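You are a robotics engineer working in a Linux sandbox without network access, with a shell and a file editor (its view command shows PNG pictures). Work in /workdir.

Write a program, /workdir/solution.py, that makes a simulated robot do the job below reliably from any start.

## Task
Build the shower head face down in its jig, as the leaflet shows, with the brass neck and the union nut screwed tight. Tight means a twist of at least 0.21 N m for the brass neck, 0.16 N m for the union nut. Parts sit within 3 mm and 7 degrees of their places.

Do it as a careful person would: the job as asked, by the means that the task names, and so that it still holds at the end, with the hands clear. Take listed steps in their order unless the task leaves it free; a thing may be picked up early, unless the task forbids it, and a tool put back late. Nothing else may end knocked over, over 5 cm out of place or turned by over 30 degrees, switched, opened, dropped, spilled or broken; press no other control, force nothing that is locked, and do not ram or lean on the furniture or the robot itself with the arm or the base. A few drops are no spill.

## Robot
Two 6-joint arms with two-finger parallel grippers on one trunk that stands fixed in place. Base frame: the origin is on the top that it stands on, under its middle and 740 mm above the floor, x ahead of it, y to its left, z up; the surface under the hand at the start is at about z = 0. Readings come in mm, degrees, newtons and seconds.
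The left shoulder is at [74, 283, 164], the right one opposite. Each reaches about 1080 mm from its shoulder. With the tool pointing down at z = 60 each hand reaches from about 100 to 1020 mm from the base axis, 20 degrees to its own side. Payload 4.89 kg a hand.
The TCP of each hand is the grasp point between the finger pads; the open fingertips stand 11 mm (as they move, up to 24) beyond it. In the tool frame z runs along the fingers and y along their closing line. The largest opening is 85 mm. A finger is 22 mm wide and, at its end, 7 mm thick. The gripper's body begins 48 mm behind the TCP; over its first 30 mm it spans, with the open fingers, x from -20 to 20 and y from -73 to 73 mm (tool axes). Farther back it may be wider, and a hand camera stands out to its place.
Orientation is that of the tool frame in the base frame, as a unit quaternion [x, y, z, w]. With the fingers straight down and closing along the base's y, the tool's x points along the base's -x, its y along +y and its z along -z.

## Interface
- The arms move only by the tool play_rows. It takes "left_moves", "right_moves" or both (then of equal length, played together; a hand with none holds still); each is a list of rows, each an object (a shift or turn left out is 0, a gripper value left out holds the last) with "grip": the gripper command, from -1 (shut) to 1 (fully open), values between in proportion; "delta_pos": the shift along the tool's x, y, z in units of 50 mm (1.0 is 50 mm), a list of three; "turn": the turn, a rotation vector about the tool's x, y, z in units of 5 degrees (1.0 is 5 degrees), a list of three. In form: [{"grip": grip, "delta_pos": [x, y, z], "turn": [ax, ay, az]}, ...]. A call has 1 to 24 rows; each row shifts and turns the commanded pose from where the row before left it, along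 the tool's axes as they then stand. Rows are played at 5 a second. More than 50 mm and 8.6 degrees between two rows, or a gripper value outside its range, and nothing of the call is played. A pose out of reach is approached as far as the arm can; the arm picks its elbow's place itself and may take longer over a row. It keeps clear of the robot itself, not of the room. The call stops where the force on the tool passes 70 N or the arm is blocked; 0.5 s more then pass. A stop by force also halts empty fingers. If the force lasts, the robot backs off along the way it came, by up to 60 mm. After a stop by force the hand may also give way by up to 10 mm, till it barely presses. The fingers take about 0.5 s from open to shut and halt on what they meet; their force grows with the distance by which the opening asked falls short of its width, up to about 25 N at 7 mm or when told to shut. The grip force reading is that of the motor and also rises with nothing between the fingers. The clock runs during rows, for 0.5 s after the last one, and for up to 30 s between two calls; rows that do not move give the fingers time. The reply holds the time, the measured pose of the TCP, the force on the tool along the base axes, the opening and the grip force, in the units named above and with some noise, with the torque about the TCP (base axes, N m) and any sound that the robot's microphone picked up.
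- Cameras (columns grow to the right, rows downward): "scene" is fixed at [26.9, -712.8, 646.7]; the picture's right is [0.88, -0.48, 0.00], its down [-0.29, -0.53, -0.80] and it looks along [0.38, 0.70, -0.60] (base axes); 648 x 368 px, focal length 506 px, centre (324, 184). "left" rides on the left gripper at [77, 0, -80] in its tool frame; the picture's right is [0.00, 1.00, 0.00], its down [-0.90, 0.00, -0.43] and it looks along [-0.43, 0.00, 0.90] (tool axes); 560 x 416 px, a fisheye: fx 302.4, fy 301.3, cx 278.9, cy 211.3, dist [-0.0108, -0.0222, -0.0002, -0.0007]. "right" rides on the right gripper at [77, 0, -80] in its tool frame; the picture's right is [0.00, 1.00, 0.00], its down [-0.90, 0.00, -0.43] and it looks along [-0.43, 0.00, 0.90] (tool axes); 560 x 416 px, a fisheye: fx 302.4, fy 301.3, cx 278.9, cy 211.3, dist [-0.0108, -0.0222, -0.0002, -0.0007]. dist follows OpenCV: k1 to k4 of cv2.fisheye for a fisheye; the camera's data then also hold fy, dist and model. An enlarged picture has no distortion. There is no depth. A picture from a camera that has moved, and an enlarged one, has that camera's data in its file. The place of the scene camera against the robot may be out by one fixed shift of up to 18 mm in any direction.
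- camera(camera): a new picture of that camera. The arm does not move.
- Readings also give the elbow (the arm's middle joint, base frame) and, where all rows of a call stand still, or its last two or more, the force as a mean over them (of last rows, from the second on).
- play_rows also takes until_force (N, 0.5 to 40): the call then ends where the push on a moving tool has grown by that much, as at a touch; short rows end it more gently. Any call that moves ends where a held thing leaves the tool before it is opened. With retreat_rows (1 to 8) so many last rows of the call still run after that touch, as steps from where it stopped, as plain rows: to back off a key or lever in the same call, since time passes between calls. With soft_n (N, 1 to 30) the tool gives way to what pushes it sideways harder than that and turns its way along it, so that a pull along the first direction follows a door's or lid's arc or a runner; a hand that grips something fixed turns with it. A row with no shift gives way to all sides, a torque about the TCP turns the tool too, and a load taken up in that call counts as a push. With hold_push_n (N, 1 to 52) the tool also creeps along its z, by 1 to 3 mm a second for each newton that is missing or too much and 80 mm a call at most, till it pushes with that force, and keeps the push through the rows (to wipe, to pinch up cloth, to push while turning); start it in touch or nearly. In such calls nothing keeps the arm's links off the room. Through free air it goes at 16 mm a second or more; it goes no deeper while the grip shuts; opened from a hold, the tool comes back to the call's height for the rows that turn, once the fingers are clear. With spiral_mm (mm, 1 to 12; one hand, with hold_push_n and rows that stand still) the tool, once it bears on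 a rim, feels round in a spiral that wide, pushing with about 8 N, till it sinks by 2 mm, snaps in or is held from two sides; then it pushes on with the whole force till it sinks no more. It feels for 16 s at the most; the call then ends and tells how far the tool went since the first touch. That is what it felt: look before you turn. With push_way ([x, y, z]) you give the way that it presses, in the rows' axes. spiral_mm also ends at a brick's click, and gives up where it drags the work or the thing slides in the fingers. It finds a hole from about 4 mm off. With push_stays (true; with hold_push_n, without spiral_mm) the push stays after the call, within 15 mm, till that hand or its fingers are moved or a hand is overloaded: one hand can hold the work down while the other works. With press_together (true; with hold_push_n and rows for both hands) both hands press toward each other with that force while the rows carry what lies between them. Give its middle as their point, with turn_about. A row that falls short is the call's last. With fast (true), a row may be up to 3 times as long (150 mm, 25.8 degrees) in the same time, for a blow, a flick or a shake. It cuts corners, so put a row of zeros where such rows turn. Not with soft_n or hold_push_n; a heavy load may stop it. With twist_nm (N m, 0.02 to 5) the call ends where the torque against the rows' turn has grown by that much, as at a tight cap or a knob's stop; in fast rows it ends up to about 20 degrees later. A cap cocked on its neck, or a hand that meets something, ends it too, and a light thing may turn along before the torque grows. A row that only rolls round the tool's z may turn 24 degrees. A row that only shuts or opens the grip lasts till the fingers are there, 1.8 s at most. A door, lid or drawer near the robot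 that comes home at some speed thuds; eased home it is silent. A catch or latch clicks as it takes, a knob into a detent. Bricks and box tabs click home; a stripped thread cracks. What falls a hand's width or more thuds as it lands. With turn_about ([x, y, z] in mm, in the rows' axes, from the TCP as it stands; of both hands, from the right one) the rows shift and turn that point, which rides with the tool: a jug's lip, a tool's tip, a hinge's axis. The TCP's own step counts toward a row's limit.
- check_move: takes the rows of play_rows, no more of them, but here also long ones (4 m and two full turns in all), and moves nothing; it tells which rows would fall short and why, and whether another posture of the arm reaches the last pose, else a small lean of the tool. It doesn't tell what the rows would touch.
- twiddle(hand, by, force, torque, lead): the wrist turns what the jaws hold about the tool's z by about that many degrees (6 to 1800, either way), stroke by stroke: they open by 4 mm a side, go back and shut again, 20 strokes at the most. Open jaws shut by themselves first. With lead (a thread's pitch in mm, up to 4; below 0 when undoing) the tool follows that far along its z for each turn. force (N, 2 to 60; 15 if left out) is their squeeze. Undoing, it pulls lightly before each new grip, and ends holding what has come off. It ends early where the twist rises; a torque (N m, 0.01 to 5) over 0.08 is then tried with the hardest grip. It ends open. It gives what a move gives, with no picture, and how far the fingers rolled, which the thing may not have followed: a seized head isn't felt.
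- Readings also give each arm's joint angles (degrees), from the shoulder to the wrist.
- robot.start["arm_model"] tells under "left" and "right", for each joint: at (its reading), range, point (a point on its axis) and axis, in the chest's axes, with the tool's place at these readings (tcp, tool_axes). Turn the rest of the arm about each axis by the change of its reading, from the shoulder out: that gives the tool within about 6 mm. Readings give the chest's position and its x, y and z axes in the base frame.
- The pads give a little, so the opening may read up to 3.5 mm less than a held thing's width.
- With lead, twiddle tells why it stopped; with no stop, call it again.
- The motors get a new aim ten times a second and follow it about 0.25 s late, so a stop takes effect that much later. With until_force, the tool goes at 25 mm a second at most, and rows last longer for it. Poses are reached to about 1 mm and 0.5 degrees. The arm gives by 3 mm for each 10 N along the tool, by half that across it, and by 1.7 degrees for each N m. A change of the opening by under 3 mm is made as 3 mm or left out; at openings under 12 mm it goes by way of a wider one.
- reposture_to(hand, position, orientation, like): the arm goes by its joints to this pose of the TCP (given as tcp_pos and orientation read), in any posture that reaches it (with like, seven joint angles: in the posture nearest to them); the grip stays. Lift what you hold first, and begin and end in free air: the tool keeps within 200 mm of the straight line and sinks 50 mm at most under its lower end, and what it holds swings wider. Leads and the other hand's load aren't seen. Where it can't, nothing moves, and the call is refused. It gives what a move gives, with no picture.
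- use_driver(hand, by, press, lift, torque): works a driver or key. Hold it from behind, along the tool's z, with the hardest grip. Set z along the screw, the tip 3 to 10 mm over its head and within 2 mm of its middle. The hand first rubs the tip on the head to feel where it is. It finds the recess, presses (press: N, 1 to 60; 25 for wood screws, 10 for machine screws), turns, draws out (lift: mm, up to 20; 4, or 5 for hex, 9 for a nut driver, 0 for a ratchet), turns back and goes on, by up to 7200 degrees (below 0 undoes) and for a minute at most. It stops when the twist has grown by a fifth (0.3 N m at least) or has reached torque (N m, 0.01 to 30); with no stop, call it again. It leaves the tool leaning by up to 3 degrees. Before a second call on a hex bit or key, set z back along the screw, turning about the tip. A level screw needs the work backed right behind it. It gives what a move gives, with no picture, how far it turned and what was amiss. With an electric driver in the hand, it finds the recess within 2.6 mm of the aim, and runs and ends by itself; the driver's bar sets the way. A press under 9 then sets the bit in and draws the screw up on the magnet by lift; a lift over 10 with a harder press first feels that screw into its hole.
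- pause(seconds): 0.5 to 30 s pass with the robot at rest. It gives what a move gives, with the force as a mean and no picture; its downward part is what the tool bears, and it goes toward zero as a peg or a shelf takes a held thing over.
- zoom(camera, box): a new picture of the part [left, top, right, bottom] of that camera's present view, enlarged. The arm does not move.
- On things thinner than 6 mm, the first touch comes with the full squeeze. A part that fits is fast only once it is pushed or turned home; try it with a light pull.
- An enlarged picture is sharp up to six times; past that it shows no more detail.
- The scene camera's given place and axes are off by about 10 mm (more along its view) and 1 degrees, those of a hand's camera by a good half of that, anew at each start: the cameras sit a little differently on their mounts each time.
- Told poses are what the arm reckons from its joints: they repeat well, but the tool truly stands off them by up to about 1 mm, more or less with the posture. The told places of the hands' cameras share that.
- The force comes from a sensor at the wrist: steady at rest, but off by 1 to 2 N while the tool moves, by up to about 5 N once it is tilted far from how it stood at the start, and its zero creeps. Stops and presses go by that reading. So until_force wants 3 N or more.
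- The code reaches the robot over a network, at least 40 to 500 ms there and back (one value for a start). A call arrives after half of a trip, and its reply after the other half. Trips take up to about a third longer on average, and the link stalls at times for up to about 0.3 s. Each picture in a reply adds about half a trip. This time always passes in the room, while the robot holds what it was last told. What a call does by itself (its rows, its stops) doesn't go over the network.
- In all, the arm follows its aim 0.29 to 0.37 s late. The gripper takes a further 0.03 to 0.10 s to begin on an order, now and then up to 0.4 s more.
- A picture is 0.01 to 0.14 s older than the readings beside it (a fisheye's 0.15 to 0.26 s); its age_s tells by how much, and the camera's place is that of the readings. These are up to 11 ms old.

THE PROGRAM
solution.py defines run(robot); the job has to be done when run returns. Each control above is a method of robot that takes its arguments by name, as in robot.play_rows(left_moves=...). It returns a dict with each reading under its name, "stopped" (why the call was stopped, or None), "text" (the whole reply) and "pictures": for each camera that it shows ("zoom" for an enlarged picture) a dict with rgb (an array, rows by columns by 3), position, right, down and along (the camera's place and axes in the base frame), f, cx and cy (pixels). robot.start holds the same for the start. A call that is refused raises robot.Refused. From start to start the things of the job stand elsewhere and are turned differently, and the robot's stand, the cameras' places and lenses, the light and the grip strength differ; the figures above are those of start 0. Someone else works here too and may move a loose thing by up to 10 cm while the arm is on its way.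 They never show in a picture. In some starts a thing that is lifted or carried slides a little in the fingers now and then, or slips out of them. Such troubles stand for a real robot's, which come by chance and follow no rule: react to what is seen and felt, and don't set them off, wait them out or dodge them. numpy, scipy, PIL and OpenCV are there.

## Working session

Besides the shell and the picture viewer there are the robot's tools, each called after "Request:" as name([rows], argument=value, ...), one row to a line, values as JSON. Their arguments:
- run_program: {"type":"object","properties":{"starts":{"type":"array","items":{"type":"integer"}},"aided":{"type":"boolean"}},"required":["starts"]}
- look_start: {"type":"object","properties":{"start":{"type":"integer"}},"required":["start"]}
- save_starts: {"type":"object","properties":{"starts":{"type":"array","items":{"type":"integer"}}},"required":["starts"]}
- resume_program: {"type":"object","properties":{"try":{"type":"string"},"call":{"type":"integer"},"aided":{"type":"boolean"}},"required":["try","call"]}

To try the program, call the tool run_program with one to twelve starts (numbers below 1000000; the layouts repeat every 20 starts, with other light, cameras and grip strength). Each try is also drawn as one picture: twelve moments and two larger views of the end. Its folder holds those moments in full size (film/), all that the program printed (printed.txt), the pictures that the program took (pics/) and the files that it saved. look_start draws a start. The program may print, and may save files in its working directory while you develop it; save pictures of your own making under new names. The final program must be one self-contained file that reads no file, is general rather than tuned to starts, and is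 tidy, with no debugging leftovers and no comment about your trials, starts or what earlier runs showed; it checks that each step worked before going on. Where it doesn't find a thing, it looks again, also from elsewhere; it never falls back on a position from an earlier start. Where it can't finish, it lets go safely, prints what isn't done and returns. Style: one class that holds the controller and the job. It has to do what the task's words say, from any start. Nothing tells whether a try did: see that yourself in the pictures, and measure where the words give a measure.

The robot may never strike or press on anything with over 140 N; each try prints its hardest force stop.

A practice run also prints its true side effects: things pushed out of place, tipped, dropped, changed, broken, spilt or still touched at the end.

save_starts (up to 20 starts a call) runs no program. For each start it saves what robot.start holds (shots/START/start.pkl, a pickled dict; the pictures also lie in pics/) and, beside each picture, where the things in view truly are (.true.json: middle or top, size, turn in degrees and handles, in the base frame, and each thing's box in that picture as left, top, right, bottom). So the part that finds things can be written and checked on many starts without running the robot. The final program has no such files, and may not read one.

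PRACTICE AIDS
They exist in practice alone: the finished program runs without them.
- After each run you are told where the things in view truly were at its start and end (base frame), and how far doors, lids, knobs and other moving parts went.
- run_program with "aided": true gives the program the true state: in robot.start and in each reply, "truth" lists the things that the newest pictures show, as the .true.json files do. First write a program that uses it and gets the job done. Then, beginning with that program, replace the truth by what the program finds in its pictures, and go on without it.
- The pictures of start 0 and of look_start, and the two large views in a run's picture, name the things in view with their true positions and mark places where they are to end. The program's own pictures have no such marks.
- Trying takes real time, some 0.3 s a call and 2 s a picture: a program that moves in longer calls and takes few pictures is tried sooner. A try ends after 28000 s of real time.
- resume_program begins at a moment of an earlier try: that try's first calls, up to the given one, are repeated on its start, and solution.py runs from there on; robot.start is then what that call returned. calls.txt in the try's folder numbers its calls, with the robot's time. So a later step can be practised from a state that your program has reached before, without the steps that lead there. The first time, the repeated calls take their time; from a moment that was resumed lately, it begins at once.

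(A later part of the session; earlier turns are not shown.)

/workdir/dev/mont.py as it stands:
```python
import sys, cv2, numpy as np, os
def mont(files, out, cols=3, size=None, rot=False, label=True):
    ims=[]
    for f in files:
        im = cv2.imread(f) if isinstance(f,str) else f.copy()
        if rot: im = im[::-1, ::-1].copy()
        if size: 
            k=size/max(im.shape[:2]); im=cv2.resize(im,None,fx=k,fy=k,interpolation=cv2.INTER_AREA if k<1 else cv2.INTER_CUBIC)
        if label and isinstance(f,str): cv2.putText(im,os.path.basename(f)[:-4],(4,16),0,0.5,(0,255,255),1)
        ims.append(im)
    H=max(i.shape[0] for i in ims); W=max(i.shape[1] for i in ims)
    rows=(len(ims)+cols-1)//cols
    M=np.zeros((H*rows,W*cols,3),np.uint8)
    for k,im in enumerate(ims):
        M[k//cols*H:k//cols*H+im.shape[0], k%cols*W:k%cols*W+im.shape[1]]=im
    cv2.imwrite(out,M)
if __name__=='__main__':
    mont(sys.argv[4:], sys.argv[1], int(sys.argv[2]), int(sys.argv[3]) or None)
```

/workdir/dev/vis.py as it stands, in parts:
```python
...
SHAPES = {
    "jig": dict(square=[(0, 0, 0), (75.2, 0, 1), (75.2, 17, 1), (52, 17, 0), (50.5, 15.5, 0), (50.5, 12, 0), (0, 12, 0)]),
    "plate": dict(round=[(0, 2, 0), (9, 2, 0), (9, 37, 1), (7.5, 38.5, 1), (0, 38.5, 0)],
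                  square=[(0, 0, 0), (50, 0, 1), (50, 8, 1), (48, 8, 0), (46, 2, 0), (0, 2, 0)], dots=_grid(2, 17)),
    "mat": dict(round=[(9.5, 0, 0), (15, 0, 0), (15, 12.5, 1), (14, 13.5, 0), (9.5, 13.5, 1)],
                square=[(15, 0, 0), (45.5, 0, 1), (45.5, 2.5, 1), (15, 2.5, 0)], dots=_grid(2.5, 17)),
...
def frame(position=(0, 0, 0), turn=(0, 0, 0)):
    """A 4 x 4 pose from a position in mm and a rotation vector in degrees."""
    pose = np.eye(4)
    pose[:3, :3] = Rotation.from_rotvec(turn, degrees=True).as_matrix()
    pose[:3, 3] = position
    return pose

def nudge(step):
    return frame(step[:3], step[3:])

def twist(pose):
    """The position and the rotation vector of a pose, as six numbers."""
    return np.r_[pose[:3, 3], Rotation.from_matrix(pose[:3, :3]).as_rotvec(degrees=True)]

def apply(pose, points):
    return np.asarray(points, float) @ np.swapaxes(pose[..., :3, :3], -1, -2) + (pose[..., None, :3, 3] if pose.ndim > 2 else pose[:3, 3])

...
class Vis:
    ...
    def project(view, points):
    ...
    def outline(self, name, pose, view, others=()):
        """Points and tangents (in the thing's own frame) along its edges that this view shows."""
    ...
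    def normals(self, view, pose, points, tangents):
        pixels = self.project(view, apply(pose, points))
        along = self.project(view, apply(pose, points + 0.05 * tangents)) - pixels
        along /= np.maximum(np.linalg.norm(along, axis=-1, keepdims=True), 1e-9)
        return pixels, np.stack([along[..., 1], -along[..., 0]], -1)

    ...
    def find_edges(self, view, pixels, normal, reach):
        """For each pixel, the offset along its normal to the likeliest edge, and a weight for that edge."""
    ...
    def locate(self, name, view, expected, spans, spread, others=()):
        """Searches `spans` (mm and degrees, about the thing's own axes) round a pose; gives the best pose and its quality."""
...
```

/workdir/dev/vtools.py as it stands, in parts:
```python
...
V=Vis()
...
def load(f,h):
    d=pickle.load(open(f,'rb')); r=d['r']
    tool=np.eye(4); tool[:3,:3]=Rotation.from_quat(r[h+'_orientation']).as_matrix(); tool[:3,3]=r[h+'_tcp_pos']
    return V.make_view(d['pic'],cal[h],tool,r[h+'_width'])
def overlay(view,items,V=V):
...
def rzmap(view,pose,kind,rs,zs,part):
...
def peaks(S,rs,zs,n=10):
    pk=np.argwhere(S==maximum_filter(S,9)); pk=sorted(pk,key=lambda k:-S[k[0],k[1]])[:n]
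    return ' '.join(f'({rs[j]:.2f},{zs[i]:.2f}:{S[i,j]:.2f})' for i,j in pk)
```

View /workdir/tmp/m.png

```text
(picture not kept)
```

View /workdir/tmp/m2.png

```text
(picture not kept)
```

```bash
cd /workdir
cat > dev/t2.py <<'E'
from vtools import *
import vis
R='runs/010_start0/'
cases={'neck':('right','bras',344,-298,0),'limiter':('right','flow',311,-238,0),'strainer':('right','inle',281,-194,0),'mat':('right','nozz',396,-161,9),'cover':('left','chro',460,299,74),'plate':('left','spra',184,130,15),'nut':('left','unio',149,12,0),'ball':('right','swiv',469,-3,0),'jig':('right','jig',323.3,-.4,0)}
def fits(n,zs=.5):
    h,k,x,y,yaw=cases[n]; out=[]
    for i in range(3 if n=='mat' else 6):
        v=load(R+f'g_{k}_{i}.pkl',h); sq='square' in SHAPES[n]
        p,q=V.locate(n,v,frame((x,y,0),(0,0,yaw)),[2,2,0,0,0,1*sq],[20,20,zs,.15,.15,30 if sq else .01])
        print(n,i,twist(p),round(q,2)); out.append((v,p))
    return out
if __name__=='__main__':
    for n in sys.argv[1:]:
        F=fits(n)
        mont([overlay(v,[(n,p)]) for v,p in F],f'tmp/f_{n}.png',3,560)
E
python3 dev/t2.py jig neck limiter strainer mat cover plate nut ball
```

```text
jig 0 [322.75  -1.07  -0.48  -0.1    0.05   0.16] 0.56
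jig 1 [323.14  -1.09   0.11  -0.01  -0.     0.28] 0.67
jig 2 [323.25  -1.22   0.25  -0.08   0.01   0.22] 0.65
jig 3 [323.37  -0.42  -0.09  -0.06  -0.04   0.02] 0.72
jig 4 [323.64  -1.06   0.31  -0.1    0.05   0.11] 0.56
jig 5 [322.39  -1.14   0.42  -0.05  -0.21   0.16] 0.67
neck 0 [ 344.   -299.13   -0.29   -0.06   -0.04    0.  ] 0.81
neck 1 [ 343.64 -298.43    0.01   -0.01   -0.     -0.  ] 0.66
neck 2 [ 343.16 -298.11   -0.15   -0.03   -0.02    0.  ] 0.76
neck 3 [ 343.13 -298.81   -0.25    0.03   -0.03   -0.  ] 0.83
neck 4 [ 343.29 -297.87    0.28    0.05   -0.14   -0.  ] 0.86
neck 5 [ 343.32 -297.92    0.42   -0.05   -0.1     0.  ] 0.9
limiter 0 [ 310.32 -239.34    0.12   -0.12   -0.04    0.  ] 0.82
limiter 1 [ 310.22 -239.36    0.03    0.     -0.     -0.  ] 0.86
limiter 2 [ 310.98 -239.35    0.28   -0.11   -0.15    0.  ] 0.77
limiter 3 [ 310.3  -239.57    0.28    0.09   -0.1     0.  ] 0.83
limiter 4 [ 309.99 -239.22    0.51   -0.08   -0.1    -0.  ] 0.78
limiter 5 [ 310.13 -239.06    0.42   -0.06   -0.02   -0.  ] 0.82
strainer 0 [ 280.86 -195.09    0.09    0.01   -0.08    0.  ] 0.82
strainer 1 [ 281.06 -194.62   -0.02    0.06   -0.11   -0.  ] 0.77
strainer 2 [ 280.33 -195.05    0.07   -0.01   -0.13   -0.  ] 0.81
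strainer 3 [ 280.58 -195.44    0.4     0.12   -0.05   -0.  ] 0.87
strainer 4 [ 280.73 -194.59    0.38    0.07   -0.12   -0.  ] 0.84
strainer 5 [ 280.2  -194.59   -0.12    0.06   -0.07   -0.  ] 0.85
mat 0 [ 396.36 -162.74    0.06   -0.23    0.11    9.01] 0.65
mat 1 [ 396.53 -161.61    0.53   -0.13    0.03    9.05] 0.7
mat 2 [ 397.2  -160.77    0.35   -0.01    0.      9.45] 0.41
cover 0 [460.48 298.8    0.56   0.02  -0.03  73.63] 0.68
cover 1 [460.51 298.99   0.14  -0.01   0.02  75.4 ] 0.64
cover 2 [460.09 299.63   0.14   0.06  -0.03  73.7 ] 0.68
cover 3 [460.1  298.92  -0.09  -0.09  -0.05  73.61] 0.71
cover 4 [460.42 299.4   -0.36  -0.03   0.1   73.2 ] 0.53
cover 5 [460.23 299.09  -0.79   0.01   0.08  74.27] 0.51
plate 0 [184.89 130.46   0.94  -0.32   0.34  15.37] 0.7
plate 1 [184.94 130.03   0.83  -0.02   0.08  15.34] 0.81
plate 2 [184.9  130.46   1.13  -0.21   0.13  15.36] 0.72
plate 3 [184.62 130.43   0.82  -0.27  -0.1   15.36] 0.67
plate 4 [185.09 131.02   1.47   0.09   0.03  15.43] 0.65
plate 5 [184.81 131.2    1.19   0.16   0.07  15.36] 0.56
nut 0 [149.46  12.6    0.11  -0.01   0.01   0.  ] 0.27
nut 1 [149.07  12.19   0.17   0.     0.    -0.  ] 0.32
nut 2 [150.28  11.75   0.24  -0.01   0.01  -0.  ] 0.34
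nut 3 [149.28  13.9    0.85  -0.04  -0.03   0.  ] 0.38
nut 4 [152.57  13.49   2.26  -0.04   0.09  -0.  ] 0.79
nut 5 [153.24  14.1    1.2    0.08   0.     0.  ] 0.81
ball 0 [469.11  -3.61  -0.18  -0.    -0.     0.  ] 0.35
ball 1 [469.08  -3.28  -0.92  -0.01  -0.     0.  ] 0.28
ball 2 [469.77  -3.27  -1.08   0.01   0.12  -0.  ] 0.42
ball 3 [468.74  -2.51  -2.2   -0.07  -0.03   0.  ] 0.41
ball 4 [471.13  -2.75  -1.39  -0.01   0.13   0.  ] 0.43
ball 5 [472.45  -2.96  -1.17   0.02   0.07   0.  ] 0.4
```

```bash
cd /workdir && cat > dev/t3.py <<'E'
from t2 import *
def maps(n,F,kind,rs,zs,part):
    S=sum(rzmap(v,p,kind,rs,zs,part) for v,p in F)/len(F)
    print(n,kind,part,peaks(S,rs,zs,12))
    im=cv2.applyColorMap(np.uint8(255*(S-S.min())/(S.max()-S.min()))[::-1],cv2.COLORMAP_TURBO)
    k=8/(0.1/(rs[1]-rs[0]))/ (0.1/0.1)*0.25
    im=cv2.resize(im,None,fx=2,fy=2,interpolation=cv2.INTER_NEAREST)
    for r in range(int(np.ceil(rs[0])),int(rs[-1])+1,2): cv2.putText(im,str(r),(int((r-rs[0])*20)-5,im.shape[0]-3),0,.35,(255,255,255))
    for z in range(int(np.ceil(zs[0])),int(zs[-1])+1,2): cv2.putText(im,str(z),(0,int((zs[-1]-z)*20)+4),0,.35,(255,255,255))
    cv2.putText(im,f'{n} {kind} {part}',(30,14),0,.5,(255,255,255))
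    return im
def nominal(n,x,y,yaw=0):
    h,k,*_=cases[n]
    return [(load(R+f'g_{k}_{i}.pkl',h),frame((x,y,0),(0,0,yaw))) for i in range(6)]
if __name__=='__main__':
    ims=[]
    A=lambda a,b:np.arange(a,b,.1)
    F=nominal('ball',469.0,-3.4)
    for part in('near','far'): ims.append(maps('ball',F,'round',A(4,16),A(8,38),part))
    F=nominal('nut',149.2,12.4)
    for part in('near','far'): ims.append(maps('nut',F,'round',A(8,22),A(0,30),part))
    F=nominal('plate',184.7,130.2,15.36)
    ims.append(maps('plate',F,'round',A(4,14),A(15,45),'all'))
    ims.append(maps('plate',F,'square',A(42,54),A(-3,16),'near'))
    F=nominal('cover',460.3,299.1,73.7)
    ims.append(maps('cover',F,'square',A(42,54),A(-3,16),'near'))
    mont(ims,'tmp/m.png',7)
E
python3 dev/t3.py
```

```text
ball round near (10.30,31.90:0.34) (6.90,31.00:0.33) (10.50,15.80:0.32) (10.60,26.70:0.32) (6.80,30.30:0.31) (9.60,29.90:0.30) (6.80,32.10:0.30) (7.10,23.40:0.29) (7.90,33.40:0.28) (7.20,24.80:0.28) (7.70,8.60:0.28) (7.30,18.30:0.28)
ball round far (10.60,31.00:0.35) (10.40,32.40:0.34) (9.70,32.60:0.32) (6.80,35.30:0.27) (6.60,32.30:0.27) (7.10,31.10:0.26) (11.20,24.60:0.24) (11.30,23.60:0.24) (6.90,33.90:0.23) (7.60,24.20:0.23) (11.50,22.30:0.23) (7.50,25.40:0.23)
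nut round near (11.40,24.40:0.43) (18.80,20.30:0.31) (18.30,24.50:0.31) (19.50,23.50:0.30) (12.20,0.20:0.26) (12.10,0.80:0.26) (12.00,2.50:0.25) (11.10,29.20:0.25) (17.80,22.60:0.25) (11.10,28.60:0.25) (11.90,7.00:0.24) (10.00,21.20:0.24)
nut round far (10.50,24.30:0.49) (17.50,24.40:0.39) (12.90,2.80:0.30) (13.00,20.00:0.30) (12.20,21.20:0.29) (11.10,20.90:0.29) (8.40,28.30:0.28) (10.70,21.80:0.28) (18.80,22.30:0.27) (20.20,20.00:0.26) (9.10,25.00:0.24) (12.60,6.20:0.22)
plate round all (7.70,38.00:0.39) (9.10,36.50:0.36) (9.20,27.60:0.30) (9.40,30.90:0.26) (10.80,32.20:0.23) (9.20,19.10:0.21) (9.10,18.10:0.21) (9.20,20.00:0.21) (9.10,20.70:0.21) (9.10,21.60:0.21) (9.20,15.10:0.21) (9.20,16.70:0.21)
plate square near (50.50,7.40:0.70) (49.40,-1.10:0.45) (49.60,3.10:0.43) (49.60,1.90:0.42) (50.70,11.10:0.41) (47.50,6.80:0.40) (50.30,0.00:0.39) (47.40,7.60:0.39) (46.80,2.20:0.39) (48.80,1.60:0.37) (50.60,-2.80:0.37) (48.20,7.90:0.36)
cover square near (49.90,1.50:0.53) (49.00,0.50:0.45) (50.00,-0.50:0.42) (50.20,4.00:0.37) (49.70,-2.20:0.37) (50.60,7.00:0.36) (51.00,11.10:0.32) (47.60,-1.40:0.30) (51.70,3.20:0.28) (51.30,4.00:0.27) (47.80,-2.90:0.25) (51.20,0.50:0.24)
```

View /workdir/tmp/m.png

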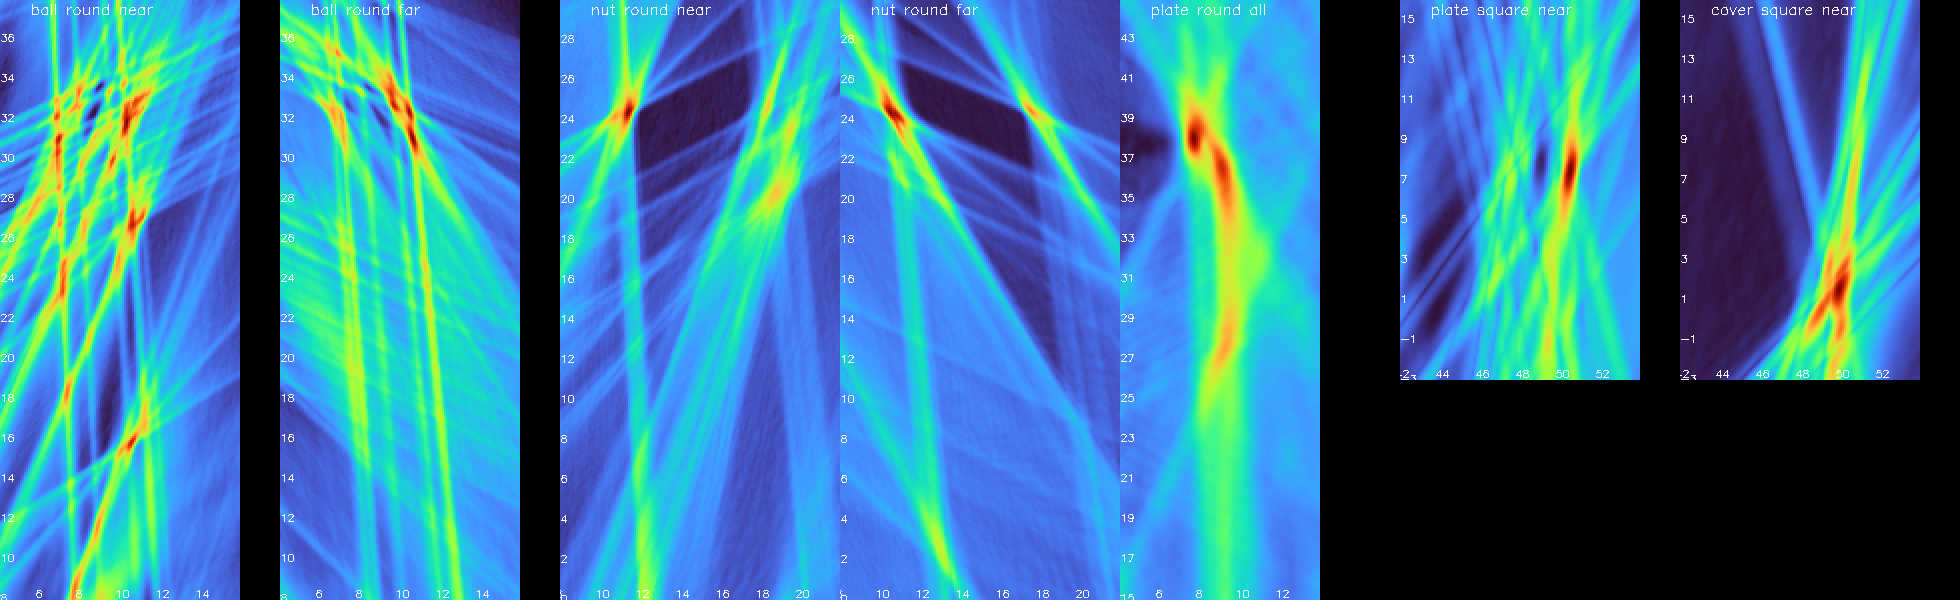

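```bash
cd /workdir && cat > dev/t4.py <<'E'
from t2 import *
def bundle(n,F,its=(5,4,3,3,2,2,2),zs=.3):
    sh=SHAPES[n]
    feats=[(k,i) for k in('round','square') for i,c in enumerate(sh.get(k,[])) if c[2]]
    names=[k[0]+str(i) for k,i in feats]+['d']
    F=[[v,p] for v,p in F]; P0=[p for v,p in F]
    for reach in its:
        N=6*len(F)+2*len(names); A=np.zeros((N,N)); b=np.zeros(N); stats={k:[] for k in names}
        for j,(v,p) in enumerate(F):
            P,T=V.outline(n,p,v); ids=V.ids
            px,nn=V.normals(v,p,P,T); off,st=V.find_edges(v,px,nn,reach)
            J=np.zeros((len(P),N))
            moved=V.project(v,apply(p@np.array([nudge(s) for s in np.eye(6)*.01]),P))
            J[:,6*j:6*j+6]=((moved-px)*nn).sum(-1).T/.01
            out=np.c_[T[:,1],-T[:,0],0*T[:,0]]
            for q,D in enumerate((out,np.array([0,0,1.]))):
                d=((V.project(v,apply(p,P+.01*D))-px)*nn).sum(-1)/.01
                for m,k in enumerate(names): J[ids==k,6*len(F)+2*m+q]=d[ids==k]
            w=st/(1+(off/(reach/2))**2)**2
            A+=J.T*w@J; b+=J.T*w@off
            pr=np.array([3,3,zs,.1,.1,3 if 'square' in sh else .01])**-2.*10
            A[6*j:6*j+6,6*j:6*j+6]+=np.diag(pr); b[6*j:6*j+6]-=pr*twist(inverse(P0[j])@p)
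            for k in names: stats[k]+=list((st*np.exp(-off**2/1.5))[ids==k])
        A+=np.eye(N)*1.
        x=np.linalg.solve(A,b)
        for j in range(len(F)): F[j][1]=F[j][1]@nudge(x[6*j:6*j+6])
        for m,(k,i) in enumerate(feats):
            r,z,s=sh[k][i]; sh[k][i]=(r+x[6*len(F)+2*m],z+x[6*len(F)+2*m+1],s)
        if 'dots' in sh: sh['dots']=[(a,b_,z+x[-1],r+x[-2]) for a,b_,z,r in sh['dots']]
        V.sections.clear()
    print(n)
    for (k,i),nm in zip(feats,names): print('  ',nm,np.array(sh[k][i][:2]),'n',len(stats[nm]),'q %.2f'%np.mean(stats[nm] or [0]))
    if 'dots' in sh: print('   dots',np.array(sh['dots'][0][2:]),'q %.2f'%np.mean(stats['d']))
    for v,p in F: print('     ',twist(p))
    mont([overlay(v,[(n,p)]) for v,p in F],f'tmp/f_{n}.png',3,560)
if __name__=='__main__':
    SHAPES['nut']['round']=[(14,0,0),(18,0,0),(18,24,0),(17.9,24.7,1),(11,24.7,1),(11,23,0),(14,20,0)]
    SHAPES['ball']['round']=[(0,0,0),(9,0,0),(12.5,9,0),(10,16,1),(10,26,0),(10.5,26.7,1),(10.5,32.2,1),(9.7,33,1),(8.1,33,1),(7,31.8,1),(7,24.5,0),(0,24.5,0)]
    SHAPES['cover']['square']=[(24,0,0),(50,0,0),(50,1.6,1),(24,1.6,0)]
    SHAPES['plate']['square']=[(0,0,0),(50,0,1),(50,7.5,1),(47.6,7.5,1),(46,2,0),(0,2,0)]
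    SHAPES['jig']['square']=[(0,0,0),(75.2,0,1),(75.2,17,1),(52,17,1),(50.5,15.5,0),(50.5,12,1),(0,12,0)]
    for n in sys.argv[1:]:
        import io,contextlib
        with contextlib.redirect_stdout(io.StringIO()): F=fits(n,.3)
        for v,p in F: p[2,3]=0; p[:3,:3]=frame(turn=(0,0,twist(p)[5]))[:3,:3]
        bundle(n,F)
E
python3 dev/t4.py jig neck limiter strainer mat cover plate nut ball
```

```text
jig
   s1 [74.28  0.31] n 90 q 0.03
   s2 [74.87 17.72] n 680 q 0.64
   s3 [51.52 19.02] n 720 q 0.36
   s5 [50.46 12.25] n 568 q 0.48
      [322.11  -1.09  -0.02  -0.01   0.     0.16]
      [326.91  -1.1    0.05  -0.     0.     0.24]
      [322.73  -1.3    0.05  -0.     0.     0.15]
      [323.24  -0.7   -0.17  -0.02  -0.     0.03]
      [325.4   -1.14   0.06   0.     0.01   0.08]
      [321.56  -1.27   0.03  -0.01  -0.02  -0.  ]
neck
   r4 [13.89 22.67] n 263 q 0.70
   r5 [12.9  23.69] n 288 q 0.90
   r6 [ 8.59 23.69] n 288 q 0.92
   r7 [ 7.4  22.45] n 269 q 0.88
      [ 344.06 -299.58    0.01   -0.     -0.      0.  ]
      [ 343.66 -298.46    0.07    0.      0.     -0.  ]
      [ 343.23 -298.44   -0.09   -0.01   -0.01   -0.  ]
      [ 343.53 -298.89   -0.14    0.     -0.01   -0.  ]
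      [ 343.35 -298.46    0.1     0.01   -0.02   -0.  ]
      [ 343.41 -298.58    0.07   -0.     -0.01    0.  ]
limiter
   r2 [6.94 1.33] n 111 q 0.61
   r3 [7.11 3.76] n 128 q 0.89
   r4 [7.01 5.38] n 123 q 0.80
   r5 [ 6.99 16.53] n 274 q 0.92
   r6 [ 5.98 17.54] n 288 q 0.84
   r7 [ 3.96 17.75] n 288 q 0.98
      [ 310.35 -239.49   -0.01   -0.     -0.01    0.  ]
      [ 310.22 -239.36   -0.02    0.     -0.     -0.  ]
      [ 310.96 -239.43    0.01   -0.     -0.02    0.  ]
      [ 310.39 -239.61    0.      0.02    0.      0.  ]
      [ 309.99 -239.28    0.06    0.01   -0.01   -0.  ]
      [ 310.16 -239.18   -0.04    0.     -0.01    0.  ]
strainer
   r2 [6.5 0.9] n 46 q 0.82
   r4 [10.01  7.34] n 117 q 0.81
   r5 [10.    9.57] n 240 q 0.85
   r6 [ 7.03 10.01] n 127 q 0.90
   r7 [ 7.02 16.98] n 268 q 0.95
   r8 [ 4.01 20.  ] n 288 q 0.69
      [ 280.83 -195.03   -0.02    0.     -0.01    0.  ]
      [ 281.03 -194.63   -0.06    0.01   -0.01   -0.  ]
      [ 280.29 -194.98   -0.04    0.     -0.01   -0.  ]
      [ 280.43 -195.44    0.11    0.02   -0.01   -0.  ]
      [ 280.66 -194.36    0.15    0.     -0.02   -0.  ]
      [ 280.17 -194.53   -0.15    0.     -0.01   -0.  ]
mat
   r2 [15.  12.5] n 144 q 0.44
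   r4 [ 9.52 13.58] n 144 q 0.67
   s1 [45.6   2.49] n 360 q 0.79
   s2 [45.6   2.49] n 360 q 0.79
   dots [3.06 1.93] q 0.88
      [ 396.52 -162.78   -0.28   -0.04    0.04    9.  ]
      [ 396.54 -161.64    0.14   -0.02    0.      9.05]
      [ 397.2  -160.66    0.14   -0.02    0.      9.35]
cover
   r2 [24.13 19.04] n 264 q 0.84
   r3 [22.09 21.  ] n 288 q 0.85
   r4 [ 9.54 20.87] n 288 q 0.95
   s2 [50.01  1.59] n 707 q 0.94
      [461.07 298.45  -0.04   0.     0.01  73.52]
      [460.55 299.     0.03  -0.01  -0.01  73.64]
      [460.42 299.41   0.02   0.02   0.01  73.68]
      [460.2  299.14   0.08   0.01   0.01  73.59]
      [460.7  299.3    0.03   0.02   0.01  73.78]
      [460.3  299.11  -0.13   0.03   0.02  73.73]
plate
   r2 [ 9.04 37.09] n 266 q 0.65
   r3 [ 7.59 38.5 ] n 288 q 0.77
   s1 [50.11  0.64] n 254 q 0.74
   s2 [49.96  7.56] n 711 q 0.85
   s3 [47.76  7.83] n 711 q 0.77
   dots [3.29 1.74] q 0.94
      [184.92 130.49   0.04   0.     0.02  15.45]
      [184.98 130.05   0.24   0.     0.    15.36]
      [184.9  130.49   0.15   0.02  -0.    15.43]
      [184.58 130.52  -0.08   0.01   0.    15.36]
      [184.97 130.71  -0.11   0.04   0.01  15.46]
      [184.75 130.9   -0.25   0.07   0.02  15.39]
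nut
   r3 [17.91 24.13] n 288 q 0.88
   r4 [11.02 24.  ] n 288 q 0.89
      [149.47  12.07   0.01   0.     0.     0.  ]
      [149.51  11.96   0.01  -0.     0.     0.  ]
      [149.56  11.91   0.     0.    -0.    -0.  ]
      [149.2   12.75  -0.07   0.     0.     0.  ]
      [149.4   11.76   0.08   0.     0.    -0.  ]
      [149.12  11.81  -0.03   0.02  -0.01   0.  ]
ball
   r3 [10.07 15.46] n 116 q 0.22
   r5 [10.44 26.66] n 111 q 0.42
   r6 [10.32 32.1 ] n 258 q 0.63
   r7 [ 9.52 33.08] n 288 q 0.40
   r8 [ 7.98 32.93] n 288 q 0.50
   r9 [ 6.95 31.84] n 262 q 0.66
      [468.73  -3.55  -0.03   0.     0.01   0.  ]
      [469.03  -3.22   0.08   0.    -0.    -0.  ]
      [469.18  -3.27   0.11  -0.    -0.01  -0.  ]
      [468.44  -3.29  -0.17  -0.    -0.    -0.  ]
      [470.86  -2.72   0.03  -0.    -0.    -0.  ]
      [471.71  -3.02  -0.01  -0.    -0.     0.  ]
```

```bash
cd /workdir && python3 dev/mont.py tmp/m.png 1 0 tmp/f_jig.png tmp/f_ball.png
```

```text
(no output)
```

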